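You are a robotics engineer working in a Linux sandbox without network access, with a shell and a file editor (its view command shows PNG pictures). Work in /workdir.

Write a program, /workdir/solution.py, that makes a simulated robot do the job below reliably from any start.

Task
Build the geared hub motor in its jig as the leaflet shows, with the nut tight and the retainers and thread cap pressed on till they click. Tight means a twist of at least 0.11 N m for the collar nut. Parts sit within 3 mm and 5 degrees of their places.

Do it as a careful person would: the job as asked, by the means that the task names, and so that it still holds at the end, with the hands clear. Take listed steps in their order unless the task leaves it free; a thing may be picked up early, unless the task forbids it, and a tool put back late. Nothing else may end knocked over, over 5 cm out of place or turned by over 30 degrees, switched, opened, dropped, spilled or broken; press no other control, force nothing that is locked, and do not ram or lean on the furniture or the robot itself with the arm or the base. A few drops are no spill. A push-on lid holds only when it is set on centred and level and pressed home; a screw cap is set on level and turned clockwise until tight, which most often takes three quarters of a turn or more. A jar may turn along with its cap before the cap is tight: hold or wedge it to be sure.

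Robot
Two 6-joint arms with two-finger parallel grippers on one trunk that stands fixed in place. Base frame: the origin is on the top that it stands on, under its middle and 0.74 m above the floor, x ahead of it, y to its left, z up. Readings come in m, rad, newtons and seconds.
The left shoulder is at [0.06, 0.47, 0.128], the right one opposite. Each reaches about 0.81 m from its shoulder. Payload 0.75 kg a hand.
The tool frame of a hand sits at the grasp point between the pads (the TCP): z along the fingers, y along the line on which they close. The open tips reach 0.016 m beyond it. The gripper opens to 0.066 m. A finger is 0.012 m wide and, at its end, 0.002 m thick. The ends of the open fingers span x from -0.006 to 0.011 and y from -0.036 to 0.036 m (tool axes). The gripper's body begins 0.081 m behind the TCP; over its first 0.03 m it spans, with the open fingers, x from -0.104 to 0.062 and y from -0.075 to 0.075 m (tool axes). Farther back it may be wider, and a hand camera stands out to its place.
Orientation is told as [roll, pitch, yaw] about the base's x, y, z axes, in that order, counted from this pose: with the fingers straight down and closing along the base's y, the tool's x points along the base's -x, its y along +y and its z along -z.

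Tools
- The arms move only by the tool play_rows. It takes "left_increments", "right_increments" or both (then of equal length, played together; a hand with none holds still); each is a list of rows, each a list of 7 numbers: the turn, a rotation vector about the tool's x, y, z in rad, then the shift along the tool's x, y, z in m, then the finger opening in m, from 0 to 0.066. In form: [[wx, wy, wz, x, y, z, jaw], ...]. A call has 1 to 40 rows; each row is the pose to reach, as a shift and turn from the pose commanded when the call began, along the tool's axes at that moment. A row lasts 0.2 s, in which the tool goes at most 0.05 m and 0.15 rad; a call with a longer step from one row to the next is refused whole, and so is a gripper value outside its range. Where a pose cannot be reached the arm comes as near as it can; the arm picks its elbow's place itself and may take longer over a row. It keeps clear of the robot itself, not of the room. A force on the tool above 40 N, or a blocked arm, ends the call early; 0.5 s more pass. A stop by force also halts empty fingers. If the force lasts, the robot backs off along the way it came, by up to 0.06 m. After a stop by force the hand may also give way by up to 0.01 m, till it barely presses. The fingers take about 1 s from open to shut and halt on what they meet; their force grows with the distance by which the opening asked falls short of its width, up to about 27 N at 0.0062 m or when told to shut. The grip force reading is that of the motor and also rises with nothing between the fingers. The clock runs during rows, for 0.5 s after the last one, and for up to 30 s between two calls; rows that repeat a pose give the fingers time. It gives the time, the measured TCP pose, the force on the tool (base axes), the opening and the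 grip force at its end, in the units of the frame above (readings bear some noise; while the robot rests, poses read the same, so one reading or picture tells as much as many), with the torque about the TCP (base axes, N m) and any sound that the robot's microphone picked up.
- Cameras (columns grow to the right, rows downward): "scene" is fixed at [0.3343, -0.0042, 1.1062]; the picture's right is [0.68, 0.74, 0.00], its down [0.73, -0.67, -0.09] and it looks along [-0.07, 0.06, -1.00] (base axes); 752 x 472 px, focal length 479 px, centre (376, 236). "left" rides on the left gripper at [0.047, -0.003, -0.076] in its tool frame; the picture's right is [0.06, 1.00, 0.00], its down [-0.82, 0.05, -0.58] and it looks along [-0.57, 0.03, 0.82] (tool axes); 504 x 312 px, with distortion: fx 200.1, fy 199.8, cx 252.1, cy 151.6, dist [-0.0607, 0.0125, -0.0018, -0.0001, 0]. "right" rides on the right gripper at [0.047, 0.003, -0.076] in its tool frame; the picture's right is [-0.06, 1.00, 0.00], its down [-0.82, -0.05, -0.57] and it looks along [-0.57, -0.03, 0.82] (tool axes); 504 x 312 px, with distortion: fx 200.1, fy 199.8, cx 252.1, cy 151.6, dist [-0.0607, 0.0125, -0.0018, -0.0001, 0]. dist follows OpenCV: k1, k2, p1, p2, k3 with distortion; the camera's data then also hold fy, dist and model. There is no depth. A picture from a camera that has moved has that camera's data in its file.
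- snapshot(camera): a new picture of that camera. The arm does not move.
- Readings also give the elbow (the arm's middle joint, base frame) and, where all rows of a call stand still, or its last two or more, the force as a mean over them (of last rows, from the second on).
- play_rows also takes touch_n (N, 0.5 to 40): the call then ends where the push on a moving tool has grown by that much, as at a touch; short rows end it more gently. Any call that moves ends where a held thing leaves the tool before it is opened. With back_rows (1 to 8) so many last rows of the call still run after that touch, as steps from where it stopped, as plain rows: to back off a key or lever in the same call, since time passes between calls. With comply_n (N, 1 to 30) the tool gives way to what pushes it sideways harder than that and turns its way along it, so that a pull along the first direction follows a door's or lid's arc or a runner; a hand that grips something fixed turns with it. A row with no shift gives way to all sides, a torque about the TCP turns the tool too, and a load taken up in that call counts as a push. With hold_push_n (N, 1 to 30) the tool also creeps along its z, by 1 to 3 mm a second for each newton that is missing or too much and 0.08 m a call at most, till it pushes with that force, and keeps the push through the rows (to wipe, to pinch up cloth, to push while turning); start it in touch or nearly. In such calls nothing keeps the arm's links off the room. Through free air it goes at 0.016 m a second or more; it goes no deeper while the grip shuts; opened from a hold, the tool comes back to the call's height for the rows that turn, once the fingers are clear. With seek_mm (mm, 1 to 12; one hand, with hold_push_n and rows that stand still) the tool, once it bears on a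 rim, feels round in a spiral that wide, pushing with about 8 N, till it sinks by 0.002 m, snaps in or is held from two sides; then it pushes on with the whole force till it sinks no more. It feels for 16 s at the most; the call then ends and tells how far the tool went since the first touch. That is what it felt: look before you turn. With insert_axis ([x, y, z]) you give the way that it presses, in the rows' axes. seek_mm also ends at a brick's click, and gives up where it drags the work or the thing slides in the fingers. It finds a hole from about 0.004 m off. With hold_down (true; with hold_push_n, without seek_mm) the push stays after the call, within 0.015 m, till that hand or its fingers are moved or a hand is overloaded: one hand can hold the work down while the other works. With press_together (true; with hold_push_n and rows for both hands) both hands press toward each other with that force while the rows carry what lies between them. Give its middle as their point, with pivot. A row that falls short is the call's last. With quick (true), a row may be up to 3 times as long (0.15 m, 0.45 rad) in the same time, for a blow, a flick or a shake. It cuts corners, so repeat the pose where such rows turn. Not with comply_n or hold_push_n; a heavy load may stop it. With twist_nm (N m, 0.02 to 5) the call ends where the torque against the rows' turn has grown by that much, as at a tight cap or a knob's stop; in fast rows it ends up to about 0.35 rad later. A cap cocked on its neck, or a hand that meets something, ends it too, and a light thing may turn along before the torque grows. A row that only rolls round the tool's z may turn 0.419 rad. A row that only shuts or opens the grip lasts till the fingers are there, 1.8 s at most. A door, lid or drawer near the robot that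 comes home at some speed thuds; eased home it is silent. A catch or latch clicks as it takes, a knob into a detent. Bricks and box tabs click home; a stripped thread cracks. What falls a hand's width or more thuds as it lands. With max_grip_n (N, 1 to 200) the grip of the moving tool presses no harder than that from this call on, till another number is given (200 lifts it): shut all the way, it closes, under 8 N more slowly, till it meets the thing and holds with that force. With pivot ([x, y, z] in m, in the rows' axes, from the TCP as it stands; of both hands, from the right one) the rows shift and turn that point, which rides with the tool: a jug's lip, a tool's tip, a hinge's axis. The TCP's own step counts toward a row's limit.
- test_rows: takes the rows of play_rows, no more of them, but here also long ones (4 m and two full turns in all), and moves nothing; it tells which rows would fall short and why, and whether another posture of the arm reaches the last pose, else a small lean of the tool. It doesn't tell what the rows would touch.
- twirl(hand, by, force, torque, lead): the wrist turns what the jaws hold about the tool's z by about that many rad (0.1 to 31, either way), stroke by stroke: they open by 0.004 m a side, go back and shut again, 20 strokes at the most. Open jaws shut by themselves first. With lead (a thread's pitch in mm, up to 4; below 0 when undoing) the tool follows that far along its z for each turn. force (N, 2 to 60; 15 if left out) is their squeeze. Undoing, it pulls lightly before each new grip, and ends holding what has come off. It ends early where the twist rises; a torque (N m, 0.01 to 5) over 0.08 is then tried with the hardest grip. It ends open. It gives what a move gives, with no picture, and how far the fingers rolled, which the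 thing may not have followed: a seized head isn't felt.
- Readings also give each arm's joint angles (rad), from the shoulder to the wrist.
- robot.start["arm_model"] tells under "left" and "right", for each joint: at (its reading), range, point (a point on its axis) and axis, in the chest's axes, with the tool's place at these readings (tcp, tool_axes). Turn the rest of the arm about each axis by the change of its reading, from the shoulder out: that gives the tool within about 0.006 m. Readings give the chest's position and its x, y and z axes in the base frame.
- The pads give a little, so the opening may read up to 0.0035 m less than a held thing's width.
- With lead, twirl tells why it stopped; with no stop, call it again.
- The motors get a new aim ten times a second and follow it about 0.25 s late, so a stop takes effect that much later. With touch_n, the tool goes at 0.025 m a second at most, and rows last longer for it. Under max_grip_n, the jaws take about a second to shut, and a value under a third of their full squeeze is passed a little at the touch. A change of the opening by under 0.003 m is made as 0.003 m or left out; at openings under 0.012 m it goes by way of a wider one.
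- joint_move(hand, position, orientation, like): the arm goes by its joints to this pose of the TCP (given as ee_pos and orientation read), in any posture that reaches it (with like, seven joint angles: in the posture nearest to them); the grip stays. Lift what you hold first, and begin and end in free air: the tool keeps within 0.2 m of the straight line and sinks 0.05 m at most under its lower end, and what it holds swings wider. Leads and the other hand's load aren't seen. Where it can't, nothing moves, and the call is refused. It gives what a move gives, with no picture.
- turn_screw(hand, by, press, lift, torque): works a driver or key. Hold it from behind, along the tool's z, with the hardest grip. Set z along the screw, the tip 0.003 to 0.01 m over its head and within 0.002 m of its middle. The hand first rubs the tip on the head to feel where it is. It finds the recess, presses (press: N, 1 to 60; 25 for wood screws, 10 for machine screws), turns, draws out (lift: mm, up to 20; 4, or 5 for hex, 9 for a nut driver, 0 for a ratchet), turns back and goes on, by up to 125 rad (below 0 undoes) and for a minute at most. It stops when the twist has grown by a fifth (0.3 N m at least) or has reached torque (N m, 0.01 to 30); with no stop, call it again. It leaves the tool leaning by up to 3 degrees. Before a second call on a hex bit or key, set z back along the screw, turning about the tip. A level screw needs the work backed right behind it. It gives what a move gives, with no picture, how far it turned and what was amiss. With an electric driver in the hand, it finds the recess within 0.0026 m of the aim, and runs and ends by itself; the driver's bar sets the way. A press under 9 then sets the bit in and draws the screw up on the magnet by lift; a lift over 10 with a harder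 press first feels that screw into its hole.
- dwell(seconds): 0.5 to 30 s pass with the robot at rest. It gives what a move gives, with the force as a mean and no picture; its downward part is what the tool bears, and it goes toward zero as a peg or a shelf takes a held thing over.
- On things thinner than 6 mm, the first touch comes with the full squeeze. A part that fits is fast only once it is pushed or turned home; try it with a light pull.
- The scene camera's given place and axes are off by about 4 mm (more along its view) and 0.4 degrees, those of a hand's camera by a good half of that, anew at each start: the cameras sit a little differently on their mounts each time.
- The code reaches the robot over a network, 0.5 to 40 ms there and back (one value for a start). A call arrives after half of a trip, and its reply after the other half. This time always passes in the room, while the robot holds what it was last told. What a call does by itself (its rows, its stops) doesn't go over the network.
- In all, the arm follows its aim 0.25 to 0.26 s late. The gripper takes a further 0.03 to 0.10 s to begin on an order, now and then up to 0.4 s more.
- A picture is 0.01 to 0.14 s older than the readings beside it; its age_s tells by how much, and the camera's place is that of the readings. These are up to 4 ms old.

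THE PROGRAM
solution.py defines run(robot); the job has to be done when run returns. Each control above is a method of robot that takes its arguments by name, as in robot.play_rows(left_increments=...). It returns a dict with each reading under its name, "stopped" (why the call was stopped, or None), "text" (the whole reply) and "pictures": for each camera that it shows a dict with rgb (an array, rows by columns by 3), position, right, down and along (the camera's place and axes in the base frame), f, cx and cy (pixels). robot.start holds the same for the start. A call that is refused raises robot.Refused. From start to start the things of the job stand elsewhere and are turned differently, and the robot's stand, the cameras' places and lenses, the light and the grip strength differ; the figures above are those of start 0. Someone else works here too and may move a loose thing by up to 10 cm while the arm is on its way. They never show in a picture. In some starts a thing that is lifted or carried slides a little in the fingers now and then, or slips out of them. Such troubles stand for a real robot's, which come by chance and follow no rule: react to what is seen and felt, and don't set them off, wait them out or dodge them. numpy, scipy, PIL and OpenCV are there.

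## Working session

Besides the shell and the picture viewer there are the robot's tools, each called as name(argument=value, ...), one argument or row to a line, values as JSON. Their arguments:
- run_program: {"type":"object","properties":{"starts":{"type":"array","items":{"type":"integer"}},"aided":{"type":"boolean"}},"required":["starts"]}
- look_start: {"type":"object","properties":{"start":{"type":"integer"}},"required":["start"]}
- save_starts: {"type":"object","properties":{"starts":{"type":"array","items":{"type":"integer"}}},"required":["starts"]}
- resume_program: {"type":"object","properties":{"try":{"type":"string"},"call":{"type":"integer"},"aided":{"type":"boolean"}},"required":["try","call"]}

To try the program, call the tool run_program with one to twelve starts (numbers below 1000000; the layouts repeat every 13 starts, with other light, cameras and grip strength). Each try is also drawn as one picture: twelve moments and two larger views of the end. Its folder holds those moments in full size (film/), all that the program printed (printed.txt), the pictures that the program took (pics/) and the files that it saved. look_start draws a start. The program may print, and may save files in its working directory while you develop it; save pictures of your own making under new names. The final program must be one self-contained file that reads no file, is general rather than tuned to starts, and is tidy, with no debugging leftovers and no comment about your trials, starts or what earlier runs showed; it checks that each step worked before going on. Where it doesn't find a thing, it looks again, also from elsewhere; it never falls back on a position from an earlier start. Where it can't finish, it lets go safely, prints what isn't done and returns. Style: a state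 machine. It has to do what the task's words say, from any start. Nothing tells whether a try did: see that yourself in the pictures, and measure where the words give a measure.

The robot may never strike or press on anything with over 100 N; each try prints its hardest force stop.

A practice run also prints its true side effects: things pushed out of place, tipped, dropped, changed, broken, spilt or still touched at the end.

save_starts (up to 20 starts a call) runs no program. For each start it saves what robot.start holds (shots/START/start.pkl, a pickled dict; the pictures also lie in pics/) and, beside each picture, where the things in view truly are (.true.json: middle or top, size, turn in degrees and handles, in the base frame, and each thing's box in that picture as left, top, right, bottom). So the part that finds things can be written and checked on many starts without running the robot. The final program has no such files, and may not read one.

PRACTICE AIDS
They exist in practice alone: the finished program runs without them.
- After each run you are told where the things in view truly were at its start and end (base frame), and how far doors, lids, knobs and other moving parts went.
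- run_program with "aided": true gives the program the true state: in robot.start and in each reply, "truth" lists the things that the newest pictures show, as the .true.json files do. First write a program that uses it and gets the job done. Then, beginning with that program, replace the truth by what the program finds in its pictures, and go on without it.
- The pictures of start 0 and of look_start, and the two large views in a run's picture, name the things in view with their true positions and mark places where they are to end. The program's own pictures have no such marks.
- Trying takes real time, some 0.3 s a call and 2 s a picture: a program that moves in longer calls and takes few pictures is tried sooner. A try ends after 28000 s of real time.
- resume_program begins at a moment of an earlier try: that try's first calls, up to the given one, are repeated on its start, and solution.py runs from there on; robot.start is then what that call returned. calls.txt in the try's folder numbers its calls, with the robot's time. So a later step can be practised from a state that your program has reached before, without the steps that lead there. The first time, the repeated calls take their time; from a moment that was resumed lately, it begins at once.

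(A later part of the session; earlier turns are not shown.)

```bash
cd /workdir; cat src/40_space.py src/50_arm.py
```

```text
# ---------------------------------------------------------------- free space

TIP = np.array([4.5, 0, 16]) * MM
FINGER_SECTIONS = np.array([[16, 0, 9, 0, 2], [0, -6, 12.5, 1.5, 8.7], [-20, -13.4, 17, 3.6, 17],
                            [-40, -22, 25, 5, 24], [-52, -25, 27, 6, 26], [-72, -20, 18, 7, 27]])
HAND_BOXES = [(-21, 18, 77, -96, -72), (18, 38, 10, -92, -82), (38, 63, 14, -94, -70), (-38, -21, 40, -94, -84),
              (-108, -84, 25, -125, -92), (-84, -62, 25, -138, -99), (-62, -25, 25, -132, -108)]
FIXED_POSTS = np.array([[0, 0, 0.05, 0.062], [0, 0, 0.034, 0.11], [-0.012, 0, 0.03, 0.2], [-0.05, 0, 0.045, 1.0],
                        [-0.2, -0.14, 0.12, 0.2], [-0.2, 0, 0.12, 0.2], [-0.2, 0.14, 0.12, 0.2]]
                       + [[0.06, y, *size] for y in (0.47, -0.47) for size in ((0.085, 0.19), (0.102, 0.022))]
                       + [[0.06 + 0.07 * np.cos(a), y + 0.07 * np.sin(a), 0.038, 0.022]
                          for y in (0.47, -0.47) for a in np.arange(22.5, 360, 45) * DEG])


def box_points(x0, x1, half, z0, z1):
    axes = [np.linspace(a, b, int((b - a) / 8) + 2) for a, b in ((x0, x1), (-half, half))]
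    return np.stack(np.meshgrid(*axes, [z0, z1]), -1).reshape(-1, 3)


def finger_points():
    heights = np.r_[np.arange(16, -20, -4), np.arange(-20, -73, -8)]
    sections = np.array([np.interp(-heights, -FINGER_SECTIONS[:, 0], column) for column in FINGER_SECTIONS.T]).T
    return np.array([[x, y, z] for z, x0, x1, y0, y1 in sections for x in np.linspace(x0, x1, 5) for y in (y0, y1)])


FINGER_POINTS = finger_points() * MM
BODY_POINTS = np.vstack([box_points(*box) for box in HAND_BOXES]) * MM
WRIST_POINTS = np.linspace([0, 0, -0.128], [0, 0, -0.2], 4)


def balls(points, radius):
    return np.c_[points, np.full(len(points), radius)]


def hand_balls(width):
    """The hand as balls (x, y, z, radius) in its own axes."""
    finger = FINGER_POINTS + [0, width / 2, 0]
    return np.vstack([balls(finger, 0), balls(finger * [1, -1, 1], 0), balls(BODY_POINTS, 3 * MM),
                      balls(WRIST_POINTS, 0.036)])


def load_balls(shape, pose):
    """A held part as balls."""
    points = [[*radius * heading(angle)[:2], z] for _, radius, bottom, top in shape.tubes
              for z in np.linspace(bottom, top, int((top - bottom) / 0.012) + 2)
              for angle in np.linspace(0, 2 * np.pi, int(radius / 0.0015) + 4, endpoint=False)]
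    return balls(pose.apply(points), 0)


def gaps(cloud, pose, posts):
    """For each ball that rides on a pose, its gap to the bench or the nearest upright post (x, y, radius, top)."""
    x, y, z = pose.apply(cloud[:, :3]).T.astype(np.float32)
    reach = np.hypot(x - pose.p[0], y - pose.p[1]).max() + 0.04
    least = z
    for px, py, radius, top in posts.tolist():
        if top > z.min() - 0.06 and np.hypot(px - pose.p[0], py - pose.p[1]) < reach + radius:
            aside, above = np.hypot(x - px, y - py) - radius, z - top
            least = np.minimum(least, np.where((aside > 0) & (above > 0), np.hypot(aside, above), np.maximum(aside, above)))
    return least - cloud[:, 3]


def hand_at(point, azimuth, lean):
    """The hand's pose with the middle between its fingertips at a point."""
    R = attitude(azimuth, lean)
    return Pose(point - R @ TIP, R)


# ---------------------------------------------------------------- moving an arm

OPEN = 0.066
FRICTION_BAND = np.array([2.1, 10.5, 7.5, 2.5, 3.5, 2.2]) * 1e-3
JOINT_LAG = np.array([0, -6, 0, 0, 9, 0]) * 1e-3
JOINT_SAG = np.array([0, -1.8, -5.5, -2, -4.5, 0]) * 1e-3
START_SAG = np.array([0, 0, 10, 0, 0, 0]) * MM
ROW_SHIFT, ROW_TURN = 0.035, 0.11
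ARM_SPAN = 0.606
WRIST = np.array([0, 0, -0.2])
SAFE_GAP = 9 * MM
BENCH_FRONT = 0.33


class Setback(Exception):
    """A step did not work as planned."""


def strides(a, b, shift, twist):
    """How many steps of a given shift and turn lie between two poses."""
    step = b.minus(a)
    return max(np.linalg.norm(step[:3]) / shift, np.linalg.norm(step[3:]) / twist)


def way_length(a, b):
    """About how far the hand's parts move between two stances."""
    return np.linalg.norm((b - a) * [0.5, 1, 1, 0.15, 0.15, 0.15]) + 0.15 * abs((b - a)[[0, 3]].sum())


def find_way(start, end, allowed, leans):
    """Stances from start to end with only allowed ones between them, or None. Two trees grow if no simple way is free."""

    def free(a, b):
        knots = np.linspace(a, b, int(way_length(a, b) / 0.012) + 3)[1:]
        return all(allowed(knot) for knot in knots[np.argsort(np.arange(len(knots))[::-1] % 5, kind="stable")])

    def branch(tree, index):
        return [] if index < 0 else [tree[index][0], *branch(tree, tree[index][1])]

    def grow(tree, target, limit):
        index = int(np.argmin([way_length(node, target) for node, _ in tree]))
        base = tree[index][0]
        count = int(way_length(base, target) / 0.04) + 1
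        for n in range(1, min(count, limit) + 1):
            node = base + (target - base) * n / count
            if not free(tree[index][0], node):
                return index, False
            tree.append((node, index))
            index = len(tree) - 1
        return index, count <= limit

    def shortened(way):
        skip = next(n for n in range(len(way) - 1, 0, -1) if n == 1 or free(way[0], way[n]))
        return [way[0], *(shortened(way[skip:]) if skip < len(way) - 1 else way[-1:])]

    if free(start, end):
        return [start, end]
    for lift in np.arange(0, 0.09, 0.02):
        top = max(start[2], end[2]) + lift
        way = [start, *(np.r_[stance[:2], top, stance[3:]] for stance in (start, end) if stance[2] < top), end]
        if all(map(free, way, way[1:])):
            return shortened(way)
    chance = np.random.default_rng(0)
    low, high = np.minimum(start, end), np.maximum(start, end)
    trees = [(start, -1)], [(end, -1)]
    for attempt in range(600):
        spread = min(0.3 + attempt / 100, 2)
        target = chance.uniform(np.r_[low[:5] - spread * np.array([0.3, 0.15, 0, 0.5, 0]), min(low[5], *leans)],
                                np.r_[high[:5] + spread * np.array([0.3, 0.05, 0.12, 0.5, 0]), max(high[5], *leans)])
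        side = attempt % 2
        tips = {side: grow(trees[side], target, 4)[0]}
        tips[1 - side], met = grow(trees[1 - side], trees[side][tips[side]][0], 99)
        if met:
            return shortened(shortened(branch(trees[1], tips[1])[::-1] + branch(trees[0], tips[0])[1:])[::-1])
    return None


class Slack:
    """How far each joint rests from its aim: a sag, a lag and a band of friction to either side (a Kalman filter)."""

    def __init__(self, model):
        self.model = model
        self.state = np.c_[JOINT_LAG, FRICTION_BAND]
        self.doubt = np.tile(np.diag([4e-3, 1e-3]) ** 2, (6, 1, 1))

    def lead(self, q, side=0):
        return JOINT_SAG * self.model.weight_torques(q) + self.state[:, 0] + side * self.state[:, 1]

    def learn(self, q, lead, side, travel):
        self.doubt[:, 0, 0] += 1e-3 ** 2 + (0.005 * travel) ** 2
        self.doubt[:, 1, 1] += (0.0005 * travel) ** 2
        surprise = lead - self.lead(q, side)
        for joint in np.flatnonzero(side):
            mix = np.array([1, side[joint]])
            gain = self.doubt[joint] @ mix / (mix @ self.doubt[joint] @ mix + 2e-3 ** 2)
            self.state[joint] += gain * surprise[joint]
            self.doubt[joint] -= np.outer(gain, mix @ self.doubt[joint])
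        self.state[:, 1] = np.clip(self.state[:, 1], 0.5 * FRICTION_BAND, 2 * FRICTION_BAND)


class Arm:
    """One arm with its gripper and camera. Goals are true poses of the hand."""

    def __init__(self, robot, hand):
        self.robot, self.hand = robot, hand
        self.model = ArmModel(robot.start, hand)
        self.shoulder = self.model.points[1]
        self.note(robot.start)
        self.model.mount = self.read.inverse() @ View(robot.start["pictures"][hand]).read
        self.model.fingers = self.model.mount.inverse()
        hanging = self.read.moved(START_SAG + np.r_[0, 0, 0, 0.017 * np.cross(heading(self.bearing(self.read.p)), UP)])
        self.aim = self.model.solve(hanging, self.q)[0]
        self.slack = Slack(self.model)
        self.jaw = OPEN
        self.load = np.zeros((0, 4))

    def note(self, reply):
        self.reply = {key: value for key, value in reply.items() if key != "pictures"}
        angles = reply[self.hand + "_orientation"]
        self.read = Pose(reply[self.hand + "_ee_pos"], Rotation.from_euler("xyz", angles).as_matrix() @ FINGERS_DOWN)
        self.q = self.model.solve(self.read, np.array(reply[self.hand + "_joint angles"])[JOINTS])[0]
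        self.width = reply[self.hand + "_gripper_width"]

    @property
    def pose(self):
        return self.model.true_hand(self.q)

    def bearing(self, point):
        return np.arctan2(point[1] - self.shoulder[1], point[0] - self.shoulder[0])

    def joints_for(self, goal, near=None):
        return self.model.solve(goal, self.q if near is None else near, self.model.true_hand)[0]

    def spans(self, goal, slack=1.0):
        return 0.16 < np.linalg.norm(goal.apply(WRIST) - self.shoulder) < ARM_SPAN - slack * 0.011

    def posture(self, goal, posts, slack=1.0):
        """Rough joint angles for a pose, if they keep some slack to the arm's limits and its links off the posts."""
        if not self.spans(goal, slack):
            return None
        q, elbow, wrist = self.model.rough_joints(goal)
        low, high = self.model.limits.T
        if (q < low + slack * 0.08).any() or (q > high - slack * 0.08).any() or q[4] < 0.2 + slack * 0.2 or abs(q[3]) > 2:
            return None
        links = np.vstack([np.linspace(elbow, wrist, 9), np.linspace(self.shoulder, elbow, 9)[4:]])
        return q if gaps(balls(links - elbow, 0.036), Pose(elbow), posts).min() > slack * 4 * MM else None

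    def play(self, aims, **options):
        """Send joint aims as rows."""
        rows = [self.aim]
        for aim in aims:
            count = int(strides(self.model.forward(rows[-1]), self.model.forward(aim), 0.046, 0.14)) + 1
            rows += list(np.linspace(rows[-1], aim, count + 1)[1:])
        for first in range(1, len(rows), 40):
            origin, chunk = self.model.forward(self.aim).inverse(), rows[first:first + 40]
            steps = [origin @ self.model.forward(aim) for aim in chunk]
            increments = [[*turn_of(step.R).tolist(), *step.p.tolist(), float(self.jaw)] for step in steps]
            self.note(self.robot.play_rows(**{self.hand + "_increments": increments}, **options))
            self.aim = chunk[-1]
            if self.reply["stopped"]:
                self.aim = self.q
                raise Setback(f"the {self.hand} arm was stopped: {self.reply['stopped']}")

    def follow(self, path, learn=True):
        """Run through joint angles, aiming beyond each joint's friction in the way that it goes."""
        start, last, side, aims = self.q, self.q, np.zeros(6), []
        for q in path:
            moving = np.abs(q - last) > 5e-4
            side, last = np.where(moving, np.sign(q - last), side), np.where(moving, q, last)
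            aims.append(q + self.slack.lead(q, side))
        self.play(aims)
        if learn:
            self.slack.learn(self.q, self.aim - self.q, side, np.abs(self.q - start).max())

    def line(self, goal, stride=0.015, learn=True):
        """Go to a pose on a straight line, by a stride a row."""
        start, path = self.pose, [self.q]
        step = goal.minus(start)
        count = int(strides(start, goal, stride, ROW_TURN)) + 1
        for n in range(1, count + 1):
            path.append(self.joints_for(start.moved(step * n / count), path[-1]))
        self.follow(path[1:], learn)

    def settle(self, goal, point=TIP, across=0.5 * MM, height=1 * MM, tries=6):
        """Bring a point of the hand to its place in the goal; the wrist takes up small misses."""
        for _ in range(tries):
            pose = self.pose
            miss = np.r_[goal.apply(point) - pose.apply(point), goal.minus(pose)[3:]]
            coarse = abs(miss[2]) > height or np.linalg.norm(miss[3:5]) > 0.9 * DEG
            if not coarse and np.linalg.norm(miss[:2]) < across:
                break
            weight = 1 / np.array([0.1 * MM, 0.1 * MM, 0.5 * MM, 0.4 * DEG, 0.4 * DEG, 1 * DEG])
            free = np.array([1, coarse, coarse, 1, 1, 1])
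            J = weight[:, None] * self.model.jacobian(self.q, self.read.apply(point)) * free
            self.follow([self.q + np.linalg.solve(J.T @ J + 1e3 * np.eye(6), J.T @ (weight * miss))])

    def stance(self, pose):
        """A pose as the fingertips' bearing, distance and height, and the hand's twist, roll and lean."""
        tip = pose.apply(TIP)
        azimuth, roll, pitch = Rotation.from_matrix(pose.R @ FINGERS_DOWN).as_euler("ZXY")
        bearing = self.bearing(tip)
        return np.array([bearing, np.linalg.norm((tip - self.shoulder)[:2]), tip[2], wrap(azimuth - bearing), roll, -pitch])

    def pose_at(self, stance):
        bearing, distance, z, twist, roll, lean = stance
        R = turn(UP * (bearing + twist)) @ turn([roll, 0, 0]) @ attitude(0, lean)
        return Pose(at_height(self.shoulder + distance * heading(bearing), z) - R @ TIP, R)

    def gate(self, pose, cloud, posts):
        """The nearby pose by which a tight spot is best entered or left."""
        best, first = pose, gaps(cloud, pose, posts).min()
        if first < 1.5 * SAFE_GAP:
            ways = [UP] + [unit(heading(azimuth_of(pose) + a) + rise * UP) for a in np.arange(12) * 30 * DEG for rise in (0, 1)]
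            rated = []
            for way in ways:
                rooms = np.array([gaps(cloud, pose.moved(way * far), posts).min() for far in np.linspace(0.008, 0.048, 6)])
                if rooms.min() > min(first - 1 * MM, SAFE_GAP) and rooms[-1] > first:
                    rated.append((np.minimum(rooms, 2 * SAFE_GAP) @ [1, 1, 1, 1, 1, 5], pose.moved(way * 0.048)))
            rated.sort(key=lambda entry: -entry[0])
            best = next((gate for _, gate in rated if self.posture(gate, posts, 0.5) is not None), pose)
        return best

    def travel(self, goal, posts, pace=1.0):
        """Go to a pose by a way that keeps clear of the posts and keeps a held part upright."""
        cloud = np.vstack([hand_balls(max(self.width, self.jaw)), self.load])

        def allowed(stance):
            pose = self.pose_at(stance)
            return (self.posture(pose, posts, 0.1) is not None and pose.p[0] < farthest
                    and gaps(cloud, pose, posts).min() > least)

        if strides(self.pose, goal, 0.008, 0.03) < 1:
            return self.line(goal)
        leaving, entrance = self.gate(self.pose, cloud, posts), self.gate(goal, cloud, posts)
        least = min(SAFE_GAP, *(gaps(cloud, pose, posts).min() - 1 * MM for pose in (leaving, entrance)))
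        farthest = max(BENCH_FRONT, leaving.p[0], entrance.p[0]) + 0.01 if len(self.load) else np.inf
        start, end = self.stance(leaving), self.stance(entrance)
        way = find_way(start, end, allowed, start[5:] if len(self.load) else (-10 * DEG, 30 * DEG))
        if way is None:
            raise Setback(f"no free way for the {self.hand} arm")
        path = [self.q]
        for a, b in zip([self.stance(self.pose), *way], way):
            count = int(way_length(a, b) / ROW_SHIFT / pace) + 4 if way_length(a, b) > 1 * MM else 1
            for share in (1 - np.cos(np.linspace(0, np.pi, count)[1:])) / 2:
                path.append(self.joints_for(self.pose_at(a + share * (b - a)), path[-1]))
        self.follow(path[1:] + path[-1:])
        if entrance is not goal:
            self.line(goal, 0.01)

    def grip(self, jaw, **options):
        self.jaw = jaw
        self.play([self.aim] * 2, **options)

    def snapshot(self):
        view = View(self.robot.snapshot(camera=self.hand)["pictures"][self.hand])
        view.hand, view.width = self.hand, self.width
        view.q = self.model.solve(view.read @ self.model.mount.inverse(), self.q)[0]
        view.pose = self.model.true_camera(view.q)
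        cover_fingers(view, view.pose @ self.model.fingers, self.width)
        return view
```

```bash
cd /workdir; cat exp/hand.py
```

```text
from collections import namedtuple
Grip = namedtuple("Grip", "width height offset spare lean")
GRIPS = {
    "drive cover": Grip(41, 11.5, 0, 20, 0),
    "bearing": Grip(32, 4.5, 0, 14, 0),
    "axle": Grip(12, 160, 0, 30, 0),
    "carrier": Grip(16, 24, 0, 14, 40),
    "gear": Grip(35, 3, 0, 12, 10),
    "retainer": Grip(14, 3, 0, 14, 10),
    "bell": Grip(6, 36, 42, 16, 0),
    "stator": Grip(26, 25, 0, 14, 0),
    "shell": Grip(14.5, 64.8, 50.4, 32, 0),
    "top cover": Grip(42, 7.5, 0, 20, 0),
    "seal": Grip(36, 2.5, 0, 14, 0),
    "spacer": Grip(20, 4, 0, 14, 0),
    "washer": Grip(30, -1, 0, 14, 0),
    "nut": Grip(19, 4, 0, 14, 0),
    "cap": Grip(18, 5, 0, 14, 0),
}


class Part:
    def __init__(self, kind, pose):
        self.kind, self.pose = kind, pose
        self.fitted = False

    @property
    def shape(self):
        return SHAPES[self.kind]

    def posts(self):
        posts = [[*self.pose.apply([0, 0, top])[:2], radius, self.pose.p[2] + top] for _, radius, _, top in self.shape.tubes]
        if self.kind == "carrier":
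            posts += [[*self.pose.apply(np.r_[pin, 0] * MM)[:2], 4 * MM, self.pose.p[2] + PIN_TOP * MM] for pin in PINS]
        return np.array(posts)


def grasp_pose(kind, pose, azimuth, lean, side=1):
    grip = GRIPS[kind]
    point = pose.apply(UP * grip.height * MM) + UP * TIP[0] * abs(np.sin(lean))
    point = point + side * grip.offset * MM * heading(azimuth + np.pi / 2)
    R = turn(heading(azimuth) * -side * 25 * DEG * (kind == 'shell')) @ attitude(azimuth, lean)
    return Pose(point - R @ (TIP - [NUTX * (kind == 'nut'), 0, 0]), R)
NUTX=.003


def yaw_of(pose):
    return np.arctan2(pose.R[1, 0], pose.R[0, 0])


EXTRA = np.array([[.063, y, .04, .009] for y in (-.135, -.19, -.24)] + [[.063, -.236, .02, .034], [.063, -.151, .006, .03], [.198, .425, .034, .008]]
                 + [[.167 + a, .0395 + b, .022, .013] for a in (-.057, .057) for b in (-.057, .057)])
class Cell:
    def __init__(self, robot, arms, bench):
        self.robot, self.arms, self.bench, self.parts = robot, arms, bench, []
        self.shots = []

    def posts(self, but=None):
        return np.vstack([FIXED_POSTS, EXTRA] + [part.posts() for part in self.parts if part is not but])

    def look(self, arm, tag=''):
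        view = arm.snapshot()
        before = view.pose
        found = self.bench.locate(view)
        log('  look', tag, 'n%d' % found[0], 'jump', view.pose.minus(before) * 1000, 'left', view.pose.minus(arm.model.true_camera(view.q))[:3] * 1000)
        view.tag = tag
        return view

    def show(self, view, part, pose, extra=()):
        self.shots.append((view, part.kind, pose))
        im = overlay(view, part.shape, pose, 300, 1.5, extra)
        cv2.putText(im, view.tag, (3, 14), 0, .45, (0, 255, 255))
        TILES.append(im)

    def rate(self, poses, posts, width, hands=HANDS):
        """How well each arm can take its hand through the poses."""
        arms = [self.arms[hand] for hand in hands if all(self.arms[hand].spans(pose) for pose in poses)]
        cloud, room, rated = hand_balls(width), 2.5, {}
        margin = 1.2 * MM + 0.045 * np.linalg.norm(cloud[:, [0, 2]] - TIP[[0, 2]], axis=1)
        for pose in poses[::-1] if arms else ():
            room = min(room, (gaps(cloud, pose, posts) / margin).min())
            if room < 0.7:
                return rated
        for arm in arms:
            first = arm.posture(poses[0], posts)
            if first is not None and arm.posture(poses[-1], posts) is not None:
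                rated[arm.hand] = room - 0.1 * abs(first[5]) - 0.25 * abs(first[3]) - 0.6 * max(0.9 - first[4], 0)
        return rated

    def plan(self, part, seats, entry, hands, leans, lift=0.04, period=15, facets=15):
        grip, best = GRIPS[part.kind], None
        t0 = time.time()
        seats = seats if isinstance(seats, list) else [seats]
        posts, width = self.posts(part), min(OPEN, (grip.width + grip.spare) * MM)
        own = np.vstack([posts, part.posts()[2:]]) if part.kind == 'carrier' else posts
        for lean in np.array(leans) * DEG:
            for side in (1, -1) if grip.offset else (1,):
                def survey(pose, heights, posts, angles, hands, width=width):
                    return [(merit, hand, angle) for angle in angles for hand, merit in self.rate(
                        [raised(grasp_pose(part.kind, pose, yaw_of(pose) + angle * DEG, lean, side), h) for h in heights], posts, width, hands).items()]
                takes = survey(part.pose, [lift, 0], own, range(0, 360, facets), hands)
                for seat in seats if takes else ():
                    puts = survey(seat, np.linspace(entry + 0.012 - seat.p[2], 0, 3), posts, range(0, 360, 15), {t[1] for t in takes})
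                    for take in takes:
                        for put in puts:
                            if take[1] == put[1] and (take[2] - put[2]) % period == 0:
                                merit = min(take[0], put[0]) + 0.3 * (take[0] + put[0]) - 0.012 * abs(lean / DEG - grip.lean)
                                if best is None or merit > best[0]:
                                    best = merit, self.arms[take[1]], lean, side, yaw_of(part.pose) + take[2] * DEG, yaw_of(seat) + put[2] * DEG, take[0], put[0], seat
        log('plan', part.kind, best and '%s lean %.0f side %d take %.0f put %.0f merits %.2f %.2f' % (best[1].hand, best[2] / DEG, best[3], best[4] / DEG, best[5] / DEG, best[6], best[7]), '%.1f s' % (time.time() - t0))
        self.seat = best[-1]
        return best[1:6]

    def miss(self, arm, goal, tag, point=TIP):
        log('  at', tag, 'miss', (arm.pose.apply(point) - goal.apply(point)) * 1000, 'deg', arm.pose.minus(goal)[3:] / DEG, 'call', self.robot.n, 'F', np.array(arm.reply[arm.hand + '_ft_force']))

    def pick(self, part, arm, azimuth, lean, side, lift=0.04, loose=None):
        grip = GRIPS[part.kind]
        loose = freedom([3 * MM, 3 * MM, 0], [0, 0, 2 * DEG * (part.kind in ('carrier', 'nut'))]) if loose is None else loose
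        arm.jaw = min(OPEN, (grip.width + grip.spare) * MM)
        goal = grasp_pose(part.kind, part.pose, azimuth, lean, side)
        arm.travel(raised(goal, lift).moved(-lift * at_height(goal.R[:, 2], 0)), self.posts())
        view = self.look(arm, 'over ' + part.kind)
        period = {'shell': 20, 'nut': 60}.get(part.kind)
        if period: loose = freedom([3 * MM, 3 * MM, 0], [0, 0, 3 * DEG])
        fit = max((Fit([view], part.shape.outline, Pose(part.pose.p, turn(UP * a * DEG) @ part.pose.R), loose, (6, 3, 2, 1.5, 1.5)) for a in (np.arange(0, period, period / 10) if period else [0])), key=lambda f: f.support)
        if part.kind == 'nut': azimuth = azimuth + wrap(yaw_of(fit.pose) - azimuth, 60 * DEG)
        log('  fit', fit.pose.minus(part.pose) * 1000, 'support %.2f' % fit.support, fit.count); self.show(view, part, fit.pose)
        part.pose = fit.pose
        goal = grasp_pose(part.kind, part.pose, azimuth, lean, side)
        above = raised(goal, (part.shape.height - grip.height * MM) + 5 * MM)
        arm.line(above); self.miss(arm, above, 'above')
        arm.settle(above, across=1 * MM, height=2 * MM); self.miss(arm, above, 'above')
        arm.line(goal, 0.006); self.miss(arm, goal, 'grasp')
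        arm.settle(goal, across=0.7 * MM); self.miss(arm, goal, 'grasp')
        arm.grip(0.0, **GRIPOPT); self.miss(arm, goal, 'shut')
        log('  width %.1f force %.1f' % (arm.width * 1000, arm.reply[arm.hand + '_grasp_force']))
        view = self.look(arm, 'shut')
        fit = Fit([view], part.shape.outline, part.pose, loose)
        log('  fit', fit.pose.minus(part.pose) * 1000, 'support %.2f' % fit.support, fit.count); self.show(view, part, fit.pose)
        part.pose = fit.pose
        arm.hold = (view.pose @ arm.model.fingers).inverse() @ part.pose
        log('  hold', arm.hold.p * 1000)
        if not grip.offset: arm.hold.p[1] = 0
        arm.load = load_balls(part.shape, arm.hold)
        arm.line(raised(arm.pose, lift), 0.008)
        self.in_hand(arm, part, 'lifted')

    def in_hand(self, arm, part, tag):
        view = self.look(arm, tag)
        hand = view.pose @ arm.model.fingers
        guess = hand @ arm.hold
        pivot = hand.apply(TIP - [0, 0, 0.004]); fits = []
        for rx, ry in [(0, 0)] + [(0, a) for a in (-16, -8, 8, 16) if part.kind != 'seal'] + [(a, 0) for a in (-9, -6, -3, 3, 6, 9) if GRIPS[part.kind].offset]:
            R = turn(hand.R @ [rx, ry, 0] * DEG); start = Pose(pivot + R @ (guess.p - pivot), R @ guess.R)
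            fits.append(Fit([view], part.shape.outline, start, freedom([0.5 * MM, 0.2 * MM, 0.5 * MM], [1 * DEG, 3 * DEG, 1 * DEG], hand.R, start.p - pivot), (5, 3, 2, 1.5, 1.5)))
        fit = max(fits, key=lambda f: f.support + 0.05 * (f is fits[0]))
        step = fit.pose.minus(guess)
        log('  in hand', step[:3] @ hand.R * 1000, step[3:] @ hand.R / DEG, 'support %.2f' % fit.support, fit.count, 'width %.1f' % (arm.width * 1000)); self.show(view, part, fit.pose)
        arm.hold = hand.inverse() @ fit.pose
        return view

    def seat_goal(self, arm, seat, azimuth):
        """The hand's pose that has the held part on its seat."""
        goal = Pose(seat.p) @ arm.hold.inverse()
        return Pose(seat.p, turn(UP * (azimuth - azimuth_of(goal)))) @ arm.hold.inverse()

    def put(self, part, arm, seat, entry, azimuth, over=2 * MM, pace=0.7, base=None):
        rise = entry - seat.p[2]
        hover = raised(self.seat_goal(arm, seat, azimuth), rise + 0.012)
        arm.travel(hover, self.posts(part), pace); self.miss(arm, hover, 'hover', arm.hold.p)
        view = self.in_hand(arm, part, 'hover')
        if base is not None:
            fit = Fit([view], base.shape.outline, base.pose, freedom([3 * MM, 3 * MM, 0]), (8, 4, 2, 1.5, 1.5)); view = copy.copy(view); view.tag = 'base'
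            log('  base', fit.pose.minus(base.pose) * 1000, 'support %.2f' % fit.support, fit.count); self.show(view, base, fit.pose)
            seat = seat.moved(fit.pose.p - base.pose.p); base.pose = fit.pose
        goal = self.seat_goal(arm, seat, azimuth)
        near = raised(goal, rise + 4 * MM)
        arm.line(near, 0.005); self.miss(arm, near, 'near', arm.hold.p)
        arm.settle(near, arm.hold.p, across=0.7 * MM, height=2 * MM); self.miss(arm, near, 'near', arm.hold.p)
        for h in np.arange(rise - 6 * MM, 0, -0.02).tolist() + [-over]:
            arm.line(raised(goal, h), 0.004, learn=False); self.miss(arm, raised(goal, h), 'down %.0f' % (h * 1000), arm.hold.p)
            if h > 0 and (arm.pose @ arm.hold).p[2] - seat.p[2] - h > 9 * MM:
                self.in_hand(arm, part, 'blocked'); raise Setback('blocked')
        log('  part z', (arm.pose @ arm.hold).p * 1000, arm.reply.get('sound'), arm.reply['text'][-200:] if 'click' in arm.reply['text'] else '')
        part.pose = arm.pose @ arm.hold
        return goal

    def release(self, part, arm, up):
        grip = GRIPS[part.kind]
        arm.grip(min(OPEN, (grip.width + grip.spare) * MM)); arm.load = np.zeros((0, 4))
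        at = arm.pose
        arm.line(raised(at, min(up, .03)), 0.01, learn=False)
        view = self.look(arm, 'put')
        if up > .03: arm.line(raised(at, up), 0.015, learn=False)
        fit = Fit([view], part.shape.outline, part.pose, freedom([2 * MM] * 3, [2 * DEG] * 3))
        log('  lies at', fit.pose.p * 1000, 'tilt', fit.pose.R[:2, 2] / DEG, 'support %.2f' % fit.support, fit.count); self.show(view, part, fit.pose)
        part.pose = Pose(fit.pose.p, turn(UP * np.arctan2(fit.pose.R[1, 0], fit.pose.R[0, 0])))

    def find(self, kind, n=0):
        return [p for p in self.parts if p.kind == kind and not p.fitted][n]


TILES = []; GRIPOPT = {}
def finish():
    if TILES:
        t = TILES + [TILES[0] * 0] * (-len(TILES) % 5)
        cv2.imwrite('tiles.png', np.vstack([np.hstack(t[i:i + 5]) for i in range(0, len(t), 5)]))
START0 = [('jig', .1672, .0395, 0), ('drive cover', .308, -.1194, 0), ('bearing', .155, -.1115, 0), ('bearing', .176, .17, 0), ('axle', .0632, -.2358, .008),
          ('bell', .0632, -.1512, .008), ('carrier', .2935, -.2782, 0), ('gear', .156, -.186, 0), ('gear', .1968, -.2541, 0), ('gear', .099, -.345, 0),
          ('retainer', .270, .124, 0), ('retainer', .229, .179, 0), ('retainer', .347, .021, 0), ('stator', .298, .19, 0), ('shell', .011, .153, 0),
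          ('top cover', .307, .307, 0), ('seal', .204, .344, 0), ('spacer', .206, .233, 0), ('washer', .198, .425, .014), ('nut', .133, .364, 0), ('cap', .228, .48, 0)]
def checkpoint(cell, name):
    print('checkpoint', name, 'call', cell.robot.n); log('checkpoint', name, 'call', cell.robot.n)
    shots, cell.shots = cell.shots, []
    dump('ck_%s.pkl' % name, (cell, cell.robot.n)); cell.shots = shots
def restore(robot, path):
    robot = Spy(robot); cell, robot.n = undump(path, robot)
    for a in cell.arms.values():
        assert np.abs(np.array(robot.start[a.hand + '_ee_pos']) - a.read.p).max() < .004 and abs(robot.start[a.hand + '_gripper_width'] - a.width) < .003, 'replay diverged'
        if not hasattr(a.slack, 'model'): a.slack = Slack(a.model)
    return cell
def guarded(body):
    def run(robot):
        box = []
        try: body(robot, box)
        except Exception:
            import traceback; print(traceback.format_exc()[-900:]); log(traceback.format_exc())
        finish(); pickle.dump(MOVES, open('moves.pkl', 'wb'))
        if box: dump('shots.pkl', box[0].shots); print('calls', box[0].robot.n)
    return run
STIFF = np.array([150, 250, 190, 55, 100, 20])
def press(C, arm, top, azimuth, lean, width, forces=(5, 10, 15, 20, 25, 30), depth=0.0):
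    goal = hand_at(top + UP * TIP[0] * abs(np.sin(lean)), azimuth, lean)
    arm.jaw = width
    arm.travel(raised(goal, .02), C.posts()); C.look(arm, 'press')
    arm.line(raised(goal, .004), .006); arm.settle(raised(goal, .004), across=.6 * MM, height=2 * MM); C.miss(arm, goal, 'ready')
    q0 = arm.joints_for(raised(goal, -depth)); J = arm.model.jacobian(q0, arm.model.forward(q0).apply(TIP))
    arm.line(goal, .004, learn=False); C.miss(arm, goal, 'touch'); lead = arm.aim - arm.joints_for(goal)
    for f in forces:
        aim = q0 + lead + J[:3].T @ (-f * UP) / STIFF
        arm.play(list(np.linspace(arm.aim, aim, 3)[1:]) + [aim] * 2); r = arm.reply
        C.miss(arm, goal, 'press %d' % f); W = np.r_[r[arm.hand + '_ft_force'], r[arm.hand + '_wrist_torque']]
        log('     lead', (arm.aim - arm.q - lead) * 1000, 'tau', -arm.model.jacobian(arm.q).T @ W, [l for l in r['text'].split('\n') if 'ound' in l or 'click' in l])
    arm.play(list(np.linspace(arm.aim, q0 + lead, 4)[1:]))
    C.miss(arm, goal, 'eased')
    arm.line(raised(goal, .03), .008, learn=False)
def relook(C, arm, part):
    view = C.look(arm, 'after')
    fit = Fit([view], part.shape.outline, part.pose, freedom([2 * MM, 2 * MM, 4 * MM], [2 * DEG] * 3), (8, 4, 2, 1.5, 1.5))
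    log('  lies at', fit.pose.p * 1000, 'tilt', fit.pose.R[:2, 2] / DEG, 'support %.2f' % fit.support, fit.count); C.show(view, part, fit.pose)
    part.pose = Pose(fit.pose.p, part.pose.R)
def view_pose(point, azimuth, lean, distance, off=18 * DEG):
    R = attitude(azimuth, lean)
    return Pose(point - R @ (distance * np.array([-np.sin(off), 0, np.cos(off)]) + CAMERA_ON_HAND), R)
def observe(C, arm, point, azimuth, lean, distance, tag, off=18 * DEG, extra=None):
    arm.jaw = OPEN
    posts = C.posts() if extra is None else np.vstack([C.posts(), extra])
    arm.travel(view_pose(point, azimuth, lean, distance, off), posts)
    return C.look(arm, tag)
def park(C, arm):
    arm.travel(mirror(arm.hand, .36, -.42, .24, 0, 0), C.posts())
def full(view, shape=None, pose=None):
    im = cv2.resize(view.rgb[..., ::-1], None, fx=2, fy=2, interpolation=cv2.INTER_CUBIC)
    if shape:
        for p in view.pixels(pose.apply(shape.outline(view, pose).points)): cv2.circle(im, tuple(np.int32((p * 2 + .5) * 16)), 12, (255, 0, 255), -1, cv2.LINE_AA, 4)
    FULL.append(im[::-1, ::-1])
    f = FULL + [im * 0] * (len(FULL) % 2)
    cv2.imwrite('full.png', np.vstack([np.hstack(f[i:i + 2]) for i in range(0, len(f), 2)]))
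FULL = []
MOVES = []
_follow = Arm.follow
def follow(self, path, learn=True):
    q0, aim0, st = self.q.copy(), self.aim.copy(), self.slack.state.copy()
    _follow(self, path, learn)
    MOVES.append(dict(hand=self.hand, q0=q0, aim0=aim0, path=np.array(path), aim=self.aim.copy(), q=self.q.copy(), state=st, learn=learn, load=len(self.load), n=self.robot.n))
Arm.follow = follow
def push(C, arm, goal, forces, point=TIP):
    q0 = arm.joints_for(goal); J = arm.model.jacobian(q0, arm.model.forward(q0).apply(point)); lead = arm.slack.lead(q0, np.sign(J[2] * -1) * [0, 1, 1, 0, 0, 0])
    for f in forces:
        aim = q0 + lead + J[:3].T @ (-f * UP) / STIFF
        arm.play(list(np.linspace(arm.aim, aim, 3)[1:]) + [aim] * 2); C.miss(arm, goal, 'push %d' % f, point)
        if 'click' in arm.reply['text']: break
    arm.play(list(np.linspace(arm.aim, q0 + arm.slack.lead(q0), 4)[1:])); C.miss(arm, goal, 'eased', point)
_note = Arm.note
def note(self, reply):
    _note(self, reply)
    odd = [l for l in reply['text'].split('\n') if not l.startswith(('time_s', 'left', 'right', 'chest'))]
    if odd and hasattr(self, 'aim'): log('  SAYS', odd, [k for k in reply if not k.startswith(('time_s', 'left', 'right', 'chest'))])
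Arm.note = note
def bear(C, arm, goal, forces, point=TIP, until='snap'):
    """press down with growing force, holding the other five freedoms"""
    q0 = arm.joints_for(goal); J = arm.model.jacobian(q0, arm.model.forward(q0).apply(point)); lead = arm.slack.lead(q0, np.sign(J[2] * -1) * [0, 1, 1, 0, 0, 0])
    fix = np.zeros(6); heard = None; aim0 = arm.aim
    for f in forces:
        miss = np.r_[goal.apply(point) - arm.pose.apply(point), goal.minus(arm.pose)[3:]]
        fix += 0.6 * np.linalg.solve(J, miss * [1, 1, 0, 1, 1, 1])
        aim = q0 + lead + fix + np.linalg.solve(J, [0, 0, min(-miss[2], 0), 0, 0, 0]) + J[:3].T @ (-f * UP) / STIFF
        arm.play([(arm.aim + aim) / 2, aim, aim]); C.miss(arm, goal, 'bear %d' % f, point); r = arm.reply
        W = np.r_[r[arm.hand + '_ft_force'], r[arm.hand + '_wrist_torque']]
        log('     lead', (arm.aim - arm.q - arm.slack.lead(arm.q)) * 1000, 'tau', -arm.model.jacobian(arm.q).T @ W)
        heard = r.get('heard')
        if heard and until in heard: break
    ease = arm.q + arm.slack.lead(arm.q)
    arm.play([(arm.aim + ease) / 2, ease]); C.miss(arm, goal, 'eased', point)
    return heard
def tap(C, arm, top, azimuth, lean, width, forces):
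    point = TIP + [TIP[0] * np.clip(lean / (8 * DEG), -1, 1), 0, 0]
    goal = Pose(top - attitude(azimuth, lean) @ point, attitude(azimuth, lean))
    arm.grip(width)
    arm.line(raised(goal, .004), .006); arm.settle(raised(goal, .004), across=.8 * MM, height=2 * MM); C.miss(arm, goal, 'ready')
    arm.line(goal, .004, learn=False); C.miss(arm, goal, 'touch')
    heard = bear(C, arm, goal, forces, point)
    arm.line(raised(goal, .03), .008, learn=False)
    return heard

def see_axle(C, arm):
    ax=[p for p in C.parts if p.kind=='axle'][0]; top=ax.pose.apply([0,0,.186]); b=arm.bearing(top)
    V=[observe(C,arm,top-UP*.01,b+a*DEG,15*DEG,.135,'axle',10*DEG) for a in (-40,40)]
    sh=Shape([(0,6,0,186)],[circle(4.4,186,ANY)],[(5.9,160,183,ANY),(5.9,135,158,ANY)])
    fit=Fit(V,sh.outline,ax.pose,freedom([.3*MM,.3*MM,0],[1*DEG,1*DEG,0]),(8,4,2,1.5,1.5)); log('axle',top*1000,fit.pose.apply([0,0,.186])*1000,fit.support); ax.pose=fit.pose
    for v in V: TILES.append(overlay(v,sh,ax.pose,300,1.2,centre=ax.pose.apply([0,0,.165]),r=.03))
    return ax.pose.apply([0,0,.186])
def stack(C, kind, z, leans, hand, lift=.05, up=None, entry=.198, n=0):
    arm=C.arms[hand]; park(C,C.arms['left' if hand=='right' else 'right'])
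    top=see_axle(C,arm); p=C.find(kind,n); seat=Pose(at_height(top,z))
    arm,lean,side,a1,a2=C.plan(p,seat,entry,[hand],leans,lift=lift)
    C.pick(p,arm,a1,lean,side,lift=lift); full(C.shots[-2][0],p.shape,C.shots[-2][2]); full(C.shots[-1][0],p.shape,C.shots[-1][2])
    C.last=(lean,side,a1,a2)
    C.put(p,arm,seat,entry,a2,over=4*MM); C.release(p,arm,up or max(.03,.21-z-GRIPS[kind].height*MM)); p.fitted=True; full(C.shots[-1][0],p.shape,C.shots[-1][2])
    checkpoint(C,kind.replace(' ','_'))
    return p
AXLE_TOP=Shape([(0,6,0,186)],[circle(4.4,186,ANY)],[(5.9,160,183,ANY),(5.9,135,158,ANY)])
def axle_from_hover(C, arm, part, tag='hover'):
    view=C.in_hand(arm,part,tag); ax=[p for p in C.parts if p.kind=='axle'][0]; held=view.pose@arm.model.fingers@arm.hold
    def outline(v,pose):
        o=AXLE_TOP.outline(v,pose); return o.only(~part.shape.hides(held.local(pose.apply(o.points)),held.local(v.pose.p)))
    fit=Fit([view],outline,ax.pose,freedom([.3*MM,.3*MM,0],[1*DEG,1*DEG,0]),(6,4,2,1.5,1.5)); top=fit.pose.apply([0,0,.186])
    log('  axle top',top*1000,'moved',(top-ax.pose.apply([0,0,.186]))*1000,'support %.2f'%fit.support,fit.count); ax.pose=fit.pose
    TILES[-1]=overlay(view,AXLE_TOP,ax.pose,300,1.2,[(part.shape,held)],centre=(top+held.p)/2,r=.04); cv2.putText(TILES[-1],tag,(3,14),0,.45,(0,255,255))
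    return top
def shove(C, arm, goal, point, floor, most, home=12):
    """push a point of the hand straight down from goal to the floor height"""
    force, fix, stride, heard = 0.0, np.zeros(6), 0, None
    for _ in range(30):
        z = arm.pose.apply(point)[2]
        here = raised(goal, z - goal.apply(point)[2]); to = raised(here, -np.clip(z - floor, 0, stride))
        q = arm.joints_for(to); J = arm.model.jacobian(q, arm.model.forward(q).apply(point))
        miss = np.r_[here.apply(point) - arm.pose.apply(point), here.minus(arm.pose)[3:]]
        fix += 0.5 * np.linalg.solve(J, miss)
        force += 0 if stride else 4
        aim = q + arm.slack.lead(q, np.sign(np.linalg.solve(J, [0, 0, -1, 0, 0, 0])) * [0, 1, 1, 0, 0, 0]) + fix - J[2] * force / STIFF
        arm.play([*np.linspace(arm.aim, aim, 4 if stride else 3)[1:], aim])
        now = arm.pose.apply(point); heard = arm.reply.get('heard')
        log('   shove f %.0f z %.1f' % (force, now[2] * 1000), 'xy', (now - goal.apply(point))[:2] * 1000, 'deg', arm.pose.minus(goal)[3:] / DEG, 'F', np.array(arm.reply[arm.hand + '_ft_force']), heard)
        force = max(0, force - 700 * max(z - now[2] - stride, 0))
        stride = 5 * MM if z - now[2] > 1.2 * MM and now[2] > floor + 1.5 * MM else 0
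        if heard or (not stride and max(force - 6, arm.reply[arm.hand + '_ft_force'][2]) >= (home if now[2] < floor + 1 * MM else most)): break
    ease = arm.q + arm.slack.lead(arm.q)
    arm.play([(arm.aim + ease) / 2, ease]); C.miss(arm, goal, 'eased', point)
    return now[2], heard
def thread(C, kind, seat_z, width, leans=(0,), depth=8*MM, hand='left', free=False, pick=True, most=28):
    arm=C.arms[hand]; p=C.find(kind); ax=[q for q in C.parts if q.kind=='axle'][0]; top=see_axle(C,arm) if pick else ax.pose.apply([0,0,.186])
    if pick:
        arm,lean,side,a1,C.a2=C.plan(p,Pose(at_height(top,.190)),.198,[hand],leans,lift=.04)
        C.pick(p,arm,a1,lean,side,lift=.04); full(C.shots[-3][0],p.shape,C.shots[-3][2])
        arm.travel(C.seat_goal(arm,Pose(top+UP*.02),C.a2),C.posts(p),.7)
    a2=C.a2; C.in_hand(arm,p,'hover'); goal=C.seat_goal(arm,Pose(top),a2); A=turn(UP*a2)
    def rep(tag):
        h=arm.pose@arm.hold; log('   ',tag,(h.p-top)@A*1000,'tilt',h.R[:,2]@A[:,:2]/DEG,'F',np.array(arm.reply[hand+'_ft_force'])@A,'w %.1f'%(arm.width*1000))
    arm.line(raised(goal,.012),.012); rep('12'); arm.line(raised(goal,.003),.003); rep('3')
    arm.settle(raised(goal,.003),arm.hold.p,across=.5*MM,height=2*MM); rep('settled')
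    for h in [-2*MM,-6*MM,-10*MM]+list(np.arange(-.016,seat_z-top[2]-.008,-.008)):
        arm.line(raised(goal,h),.002,learn=False); rep('%.0f'%(h*1000))
        if (arm.pose@arm.hold).p[2]-top[2]-h>3.5*MM: break
    p.pose=arm.pose@arm.hold; C.in_hand(arm,p,'in')
    ease=arm.q+arm.slack.lead(arm.q); arm.play([ease]); C.release(p,arm,.015)
    z=p.pose.p[2]+p.shape.height; g=hand_at(at_height(top,z+4*MM),a2,0)
    arm.line(raised(g,.004),.006); arm.grip(width); arm.settle(g,across=.7*MM,height=2*MM); C.miss(arm,g,'ready')
    arm.line(raised(g,-4*MM),.003,learn=False)
    z,heard=shove(C,arm,g,TIP,seat_z+p.shape.height,most)
    arm.grip(width+.01); arm.line(hand_at(at_height(top,.21),a2,0),.012); p.pose=Pose(at_height(top,z-p.shape.height)); relook(C,arm,p); p.fitted=True; full(C.shots[-1][0],p.shape,C.shots[-1][2])
    checkpoint(C,kind)
```

```bash
cd /workdir; cat exp/common.py devlib.py tools.py dev.py refine.py build.py t16.py; ls exp; ls runs
```

```text
SURVEY=[(.30,-.40,.17,10,-25),(.33,-.27,.14,-50,-10),(.30,-.13,.17,30,-25),(.27,-.02,.15,90,0),(.20,-.08,.15,140,-5),(.24,-.17,.12,160,10),(.25,-.27,.14,175,-10),(.22,-.40,.15,170,0),(.24,-.33,.12,80,-20),(.28,-.2,.2,50,15)]
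def mirror(hand,x,y,z,az,lean):
    s=1 if hand=='right' else -1
    return Pose([x,y*s,z],attitude(az*DEG*s,lean*DEG))
def goto(arm,goal):
    arm.travel(goal,FIXED_POSTS); return arm.joints_for(goal)
def survey(robot):
    arms={h:Arm(robot,h) for h in HANDS}; V=[]
    for h in HANDS: goto(arms[h],mirror(h,.36,-.42,.24,0,0))
    for h in HANDS:
        for s in SURVEY:
            q=goto(arms[h],mirror(h,*s)); V.append(arms[h].snapshot()); log(h,s,q,(arms[h].q-q)*1000,arms[h].slack.state.T.ravel()*1000)
        goto(arms[h],mirror(h,.36,-.42,.24,0,0))
    B=BenchMap({h:arms[h].model for h in HANDS}); log(B.calibrate(V))
    for h in HANDS:
        m=arms[h].model; m.fingers,s=find_fingers([v for v in V if v.hand==h],m.mount,.066); log(h,s,m.fingers.inverse().p*1000,m.errors/np.r_[[DEG]*9,[MM]*3,[DEG]*2,[MM]*5,[DEG]*3])
    return arms,B


# ---- development only
import pickle, time, sys, os
np.set_printoptions(precision=2, suppress=True, linewidth=200)
_LOG = open('log.txt', 'w')
def log(*a): print(*a, file=_LOG, flush=True)
class Spy:
    def __init__(s, robot): s.r = robot; s.start = robot.start; s.n = 0; s.Refused = robot.Refused; s.rec = []
    def __getattr__(s, name):
        def f(**k):
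            o = getattr(s.r, name)(**k); s.n += 1
            s.rec.append((name, k, {a: b for a, b in o.items() if a != 'pictures'}))
            return o
        return f
class _P(pickle.Pickler):
    def persistent_id(s, o): return 'robot' if isinstance(o, Spy) else None
    def reducer_override(s, o):
        if isinstance(o, View): o.blurred = None
        if isinstance(o, type) and globals().get(o.__name__) is o and o.__module__ == Pose.__module__: return (eval, (o.__name__,))
        return NotImplemented
def dump(path, obj):
    with open(path, 'wb') as f: _P(f).dump(obj)
def undump(path, spy=None):
    class U(pickle.Unpickler):
        def persistent_load(s, i): return spy
        def find_class(s, m, n):
            if n == 'eval': return lambda k: globals()[k]
            return super().find_class(m, n)
    return U(open(path, 'rb')).load()
def overlay(v, shape, pose, size=330, pad=1.2, extra=(), centre=None, r=None):
    c = pose.apply([0, 0, shape.height / 2]) if centre is None else centre; u = v.pixels(c)
    r = (r or np.hypot(shape.radius, shape.height / 2)) * 200 / v.pose.local(c)[2] * pad
    g = np.stack(np.meshgrid(np.linspace(r, -r, size), np.linspace(r, -r, size)), -1) + u
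    im = sample(v.rgb, g, cv2.INTER_CUBIC)[..., ::-1].copy()
    for (sh, P), col in zip([(shape, pose)] + list(extra), [(255, 0, 255), (255, 255, 0), (0, 128, 255)]):
        o = sh.outline(v, P)
        if len(o.points):
            for p in v.pixels(P.apply(o.points)): cv2.circle(im, tuple(np.int32(np.clip((r - (p - u)) / 2 / r * (size - 1), -999, 999) * 16)), 16, col, -1, cv2.LINE_AA, 4)
    return im
import pickle, json, numpy as np, cv2
def load(s): return pickle.load(open(f'/workdir/shots/{s}/start.pkl','rb'))
def truth(s): return json.load(open(f'/workdir/shots/{s}/pics/000_scene.true.json'))['things']
def save(p,rgb): cv2.imwrite(p,cv2.cvtColor(np.ascontiguousarray(rgb),cv2.COLOR_RGB2BGR))
def ortho(pic,z=0.0,x0=-0.3,x1=0.45,y0=-0.6,y1=0.6,res=0.001):
    xs=np.arange(x1,x0,-res); ys=np.arange(y1,y0,-res)
    X,Y=np.meshgrid(xs,ys,indexing='ij')
    P=np.stack([X,Y,np.full_like(X,z)],-1)-np.array(pic['position'])
    d=P@np.array(pic['along'])
    u=P@np.array(pic['right'])/d*pic['f']+pic['cx']; v=P@np.array(pic['down'])/d*pic['f']+pic['cy']
    return cv2.remap(pic['rgb'],u.astype(np.float32),v.astype(np.float32),cv2.INTER_CUBIC)
import glob,sys
def sheet(files,out,cols=2,fx=2,crop=None,label=True):
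    ims=[]
    for f in files:
        im=cv2.imread(f) if isinstance(f,str) else f
        if crop: im=im[crop[1]:crop[3],crop[0]:crop[2]]
        im=cv2.resize(im,None,fx=fx,fy=fx,interpolation=cv2.INTER_CUBIC if fx>=1 else cv2.INTER_AREA)
        if label and isinstance(f,str): cv2.putText(im,f.split('/')[-1][:-4],(4,16),0,.5,(0,255,255),1)
        ims.append(im)
    H=max(i.shape[0] for i in ims); W=max(i.shape[1] for i in ims)
    ims=[cv2.copyMakeBorder(i,0,H-i.shape[0],0,W-i.shape[1],0) for i in ims]
    while len(ims)%cols: ims.append(np.zeros_like(ims[0]))
    cv2.imwrite(out,np.vstack([np.hstack(ims[i:i+cols]) for i in range(0,len(ims),cols)]))
import glob,pickle,json,sys,time
for f in sorted(glob.glob('/workdir/src/[1-8]*.py')): exec(compile(open(f).read(),f,'exec'))
from tools import sheet,save,load,truth
np.set_printoptions(precision=2,suppress=True,linewidth=170)
def readpose(o,h): return Pose(o[h+'_ee_pos'],Rotation.from_euler('xyz',o[h+'_orientation']).as_matrix()@FINGERS_DOWN)
def calviews(run):
    st,out=pickle.load(open(run+'/cal.pkl','rb')); M={h:ArmModel(st,h) for h in HANDS}; V=[]
    for h in HANDS:
        ms=[readpose(o,h).inverse()@View(p).read for hh,o,p in out if hh==h]
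        M[h].mount=ms[0].moved(np.mean([m.minus(ms[0]) for m in ms],0))
    for h,o,p in out:
        v=View(p); v.hand=h; v.ee=readpose(o,h); v.qj=np.array(o[h+'_joint angles'])[JOINTS]
        v.q=M[h].solve(v.read@M[h].mount.inverse(),v.qj)[0]; V.append(v)
    return st,M,V
exec(open('/workdir/devlib.py').read().replace("open('log.txt', 'w')","sys.stdout"))
for f in ('exp/common.py','exp/hand.py'): exec(compile(open('/workdir/'+f).read(),f,'exec'))
from dev import *
def refine(make,p0,sets,sd=1.5,reaches=(4,3,2,1.5,1.5),yaw=False):
    """make(p)->Shape; sets: [(pose,views)]"""
    p=np.array(p0,float); poses=[s[0] for s in sets]; n=len(p)
    for reach in reaches:
        S=make(p); obs=[]
        for k,(_,vs) in enumerate(sets):
            for v in vs:
                E=S.edges; keep=v.sees(poses[k].apply(E.points))&~S.hides(E.points,poses[k].local(v.pose.p))
                if keep.sum()<3: continue
                o=E.only(keep); u,nn=o.project(v,poses[k]); obs.append((k,v,keep,nn,*find_edges(v,u,nn,o.contrasts,reach)))
        def mv(k,d): return poses[k].moved(np.r_[d[n+3*k:n+3*k+2]*MM,0,0,0,d[n+3*k+2]*DEG*yaw])
        def res(d):
            E=make(p+d[:n]).edges
            return np.concatenate([((v.pixels(mv(k,d).apply(E.points[keep]))-f)*nn).sum(1) for k,v,keep,nn,f,w in obs])
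        r,J=slopes(res,n+3*len(sets),1e-3); w=np.concatenate([o[5] for o in obs]); d=np.zeros(J.shape[1])
        pri=np.r_[np.ones(n)/np.square(sd),[.01]*3*len(sets)]; x0=np.r_[p-p0,[0]*3*len(sets)]
        for sc in np.geomspace(reach,.3*reach,6):
            t=w/(1+((r+J@d)/sc)**2)**2/.35**2/4; d=-np.linalg.solve(J.T@(J*t[:,None])+np.diag(pri),J.T@(t*r)+pri*x0)
        poses=[mv(k,d) for k in range(len(sets))]; p=p+d[:n]
    return p,poses,np.mean(w*(abs(r+J@d)<.6))
import sys,glob
parts=sorted(glob.glob('/workdir/src/[1-8]*.py'))
parts+=['/workdir/devlib.py','/workdir/exp/common.py','/workdir/exp/hand.py',sys.argv[1]] if len(sys.argv)>1 else sorted(glob.glob('/workdir/src/9*.py'))
src=''.join(open(p).read() for p in parts); compile(src,'solution.py','exec')
open('/workdir/solution.py','w').write(src); print(len(src.splitlines()),'lines')
from dev import *
import tools
C,n=undump('runs/032_start0/ck_washer.pkl'); arm=C.arms['right']; v0=[v for v in C.bench.views if v.hand=='right'][0]
grid=level_grid([-.10,-.56],[.43,.10],.005,0.01)
def cover(s):
    g=mirror('right',*s); v=copy.copy(v0); v.pose=g@arm.model.fingers.inverse(); d=v.pose.p-grid; r=np.linalg.norm(d,axis=-1); c=d[...,2]/r
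    ok=v.sees(grid)&(c>.6); return ok*np.clip(c/r*.2,0,1), arm.posture(g,FIXED_POSTS), gaps(hand_balls(.066),g,FIXED_POSTS).min(), gaps(hand_balls(.066),g,FIXED_POSTS[:0]).min()
HIGH=[(.36,-.38,.24,0,10),(.33,-.12,.24,30,5),(.22,-.10,.24,20,-10),(.20,-.27,.24,0,-15),(.17,-.22,.24,150,10),(.27,-.25,.24,-80,5)]
ims=[]
for S in (HIGH,SURVEY):
    Q=[]
    for s in S:
        c,q,gp,low=cover(s); Q.append(c); print(s,q,'%.0f %.0f'%(gp*1000,low*1000))
    Q=np.sort(Q,0)[::-1]
    for k in (0,1): ims.append(cv2.resize(cv2.applyColorMap(np.uint8(Q[k]*255),cv2.COLORMAP_TURBO)[::-1,::-1],None,fx=3,fy=3,interpolation=0))
    ims.append(cv2.resize(cv2.applyColorMap(np.uint8(np.minimum((Q>0).sum(0)*50,255)),cv2.COLORMAP_TURBO)[::-1,::-1],None,fx=3,fy=3,interpolation=0))
tools.sheet(ims,'v/a.png',3,1)
common.py
e1.py
e10.py
e11.py
e12.py
e13.py
e14.py
e15.py
e16.py
e17.py
e18.py
e19.py
e2.py
e20.py
e21.py
e22.py
e23.py
e24.py
e25.py
e26.py
e3.py
e4.py
e5.py
e6.py
e7.py
e8.py
e9.py
hand.py
002_start1
003_start0
004_start0
005_start0
006_start0
006_start11
006_start4
007_start0
008_start0
008_start4
009_start0
010_start0
011_start0
012_start0
013_start0
014_start0
015_start0
016_start0
017_start0
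018_start0
019_start0
020_start0
021_start0
022_start0
023_start0
024_start0
025_start0
026_start0
027_start0
028_start0
029_start0
030_start0
031_start0
032_start0
033_start0
034_start0
035_start0
036_start0
037_start0
038_start0
039_start0
040_start0
```

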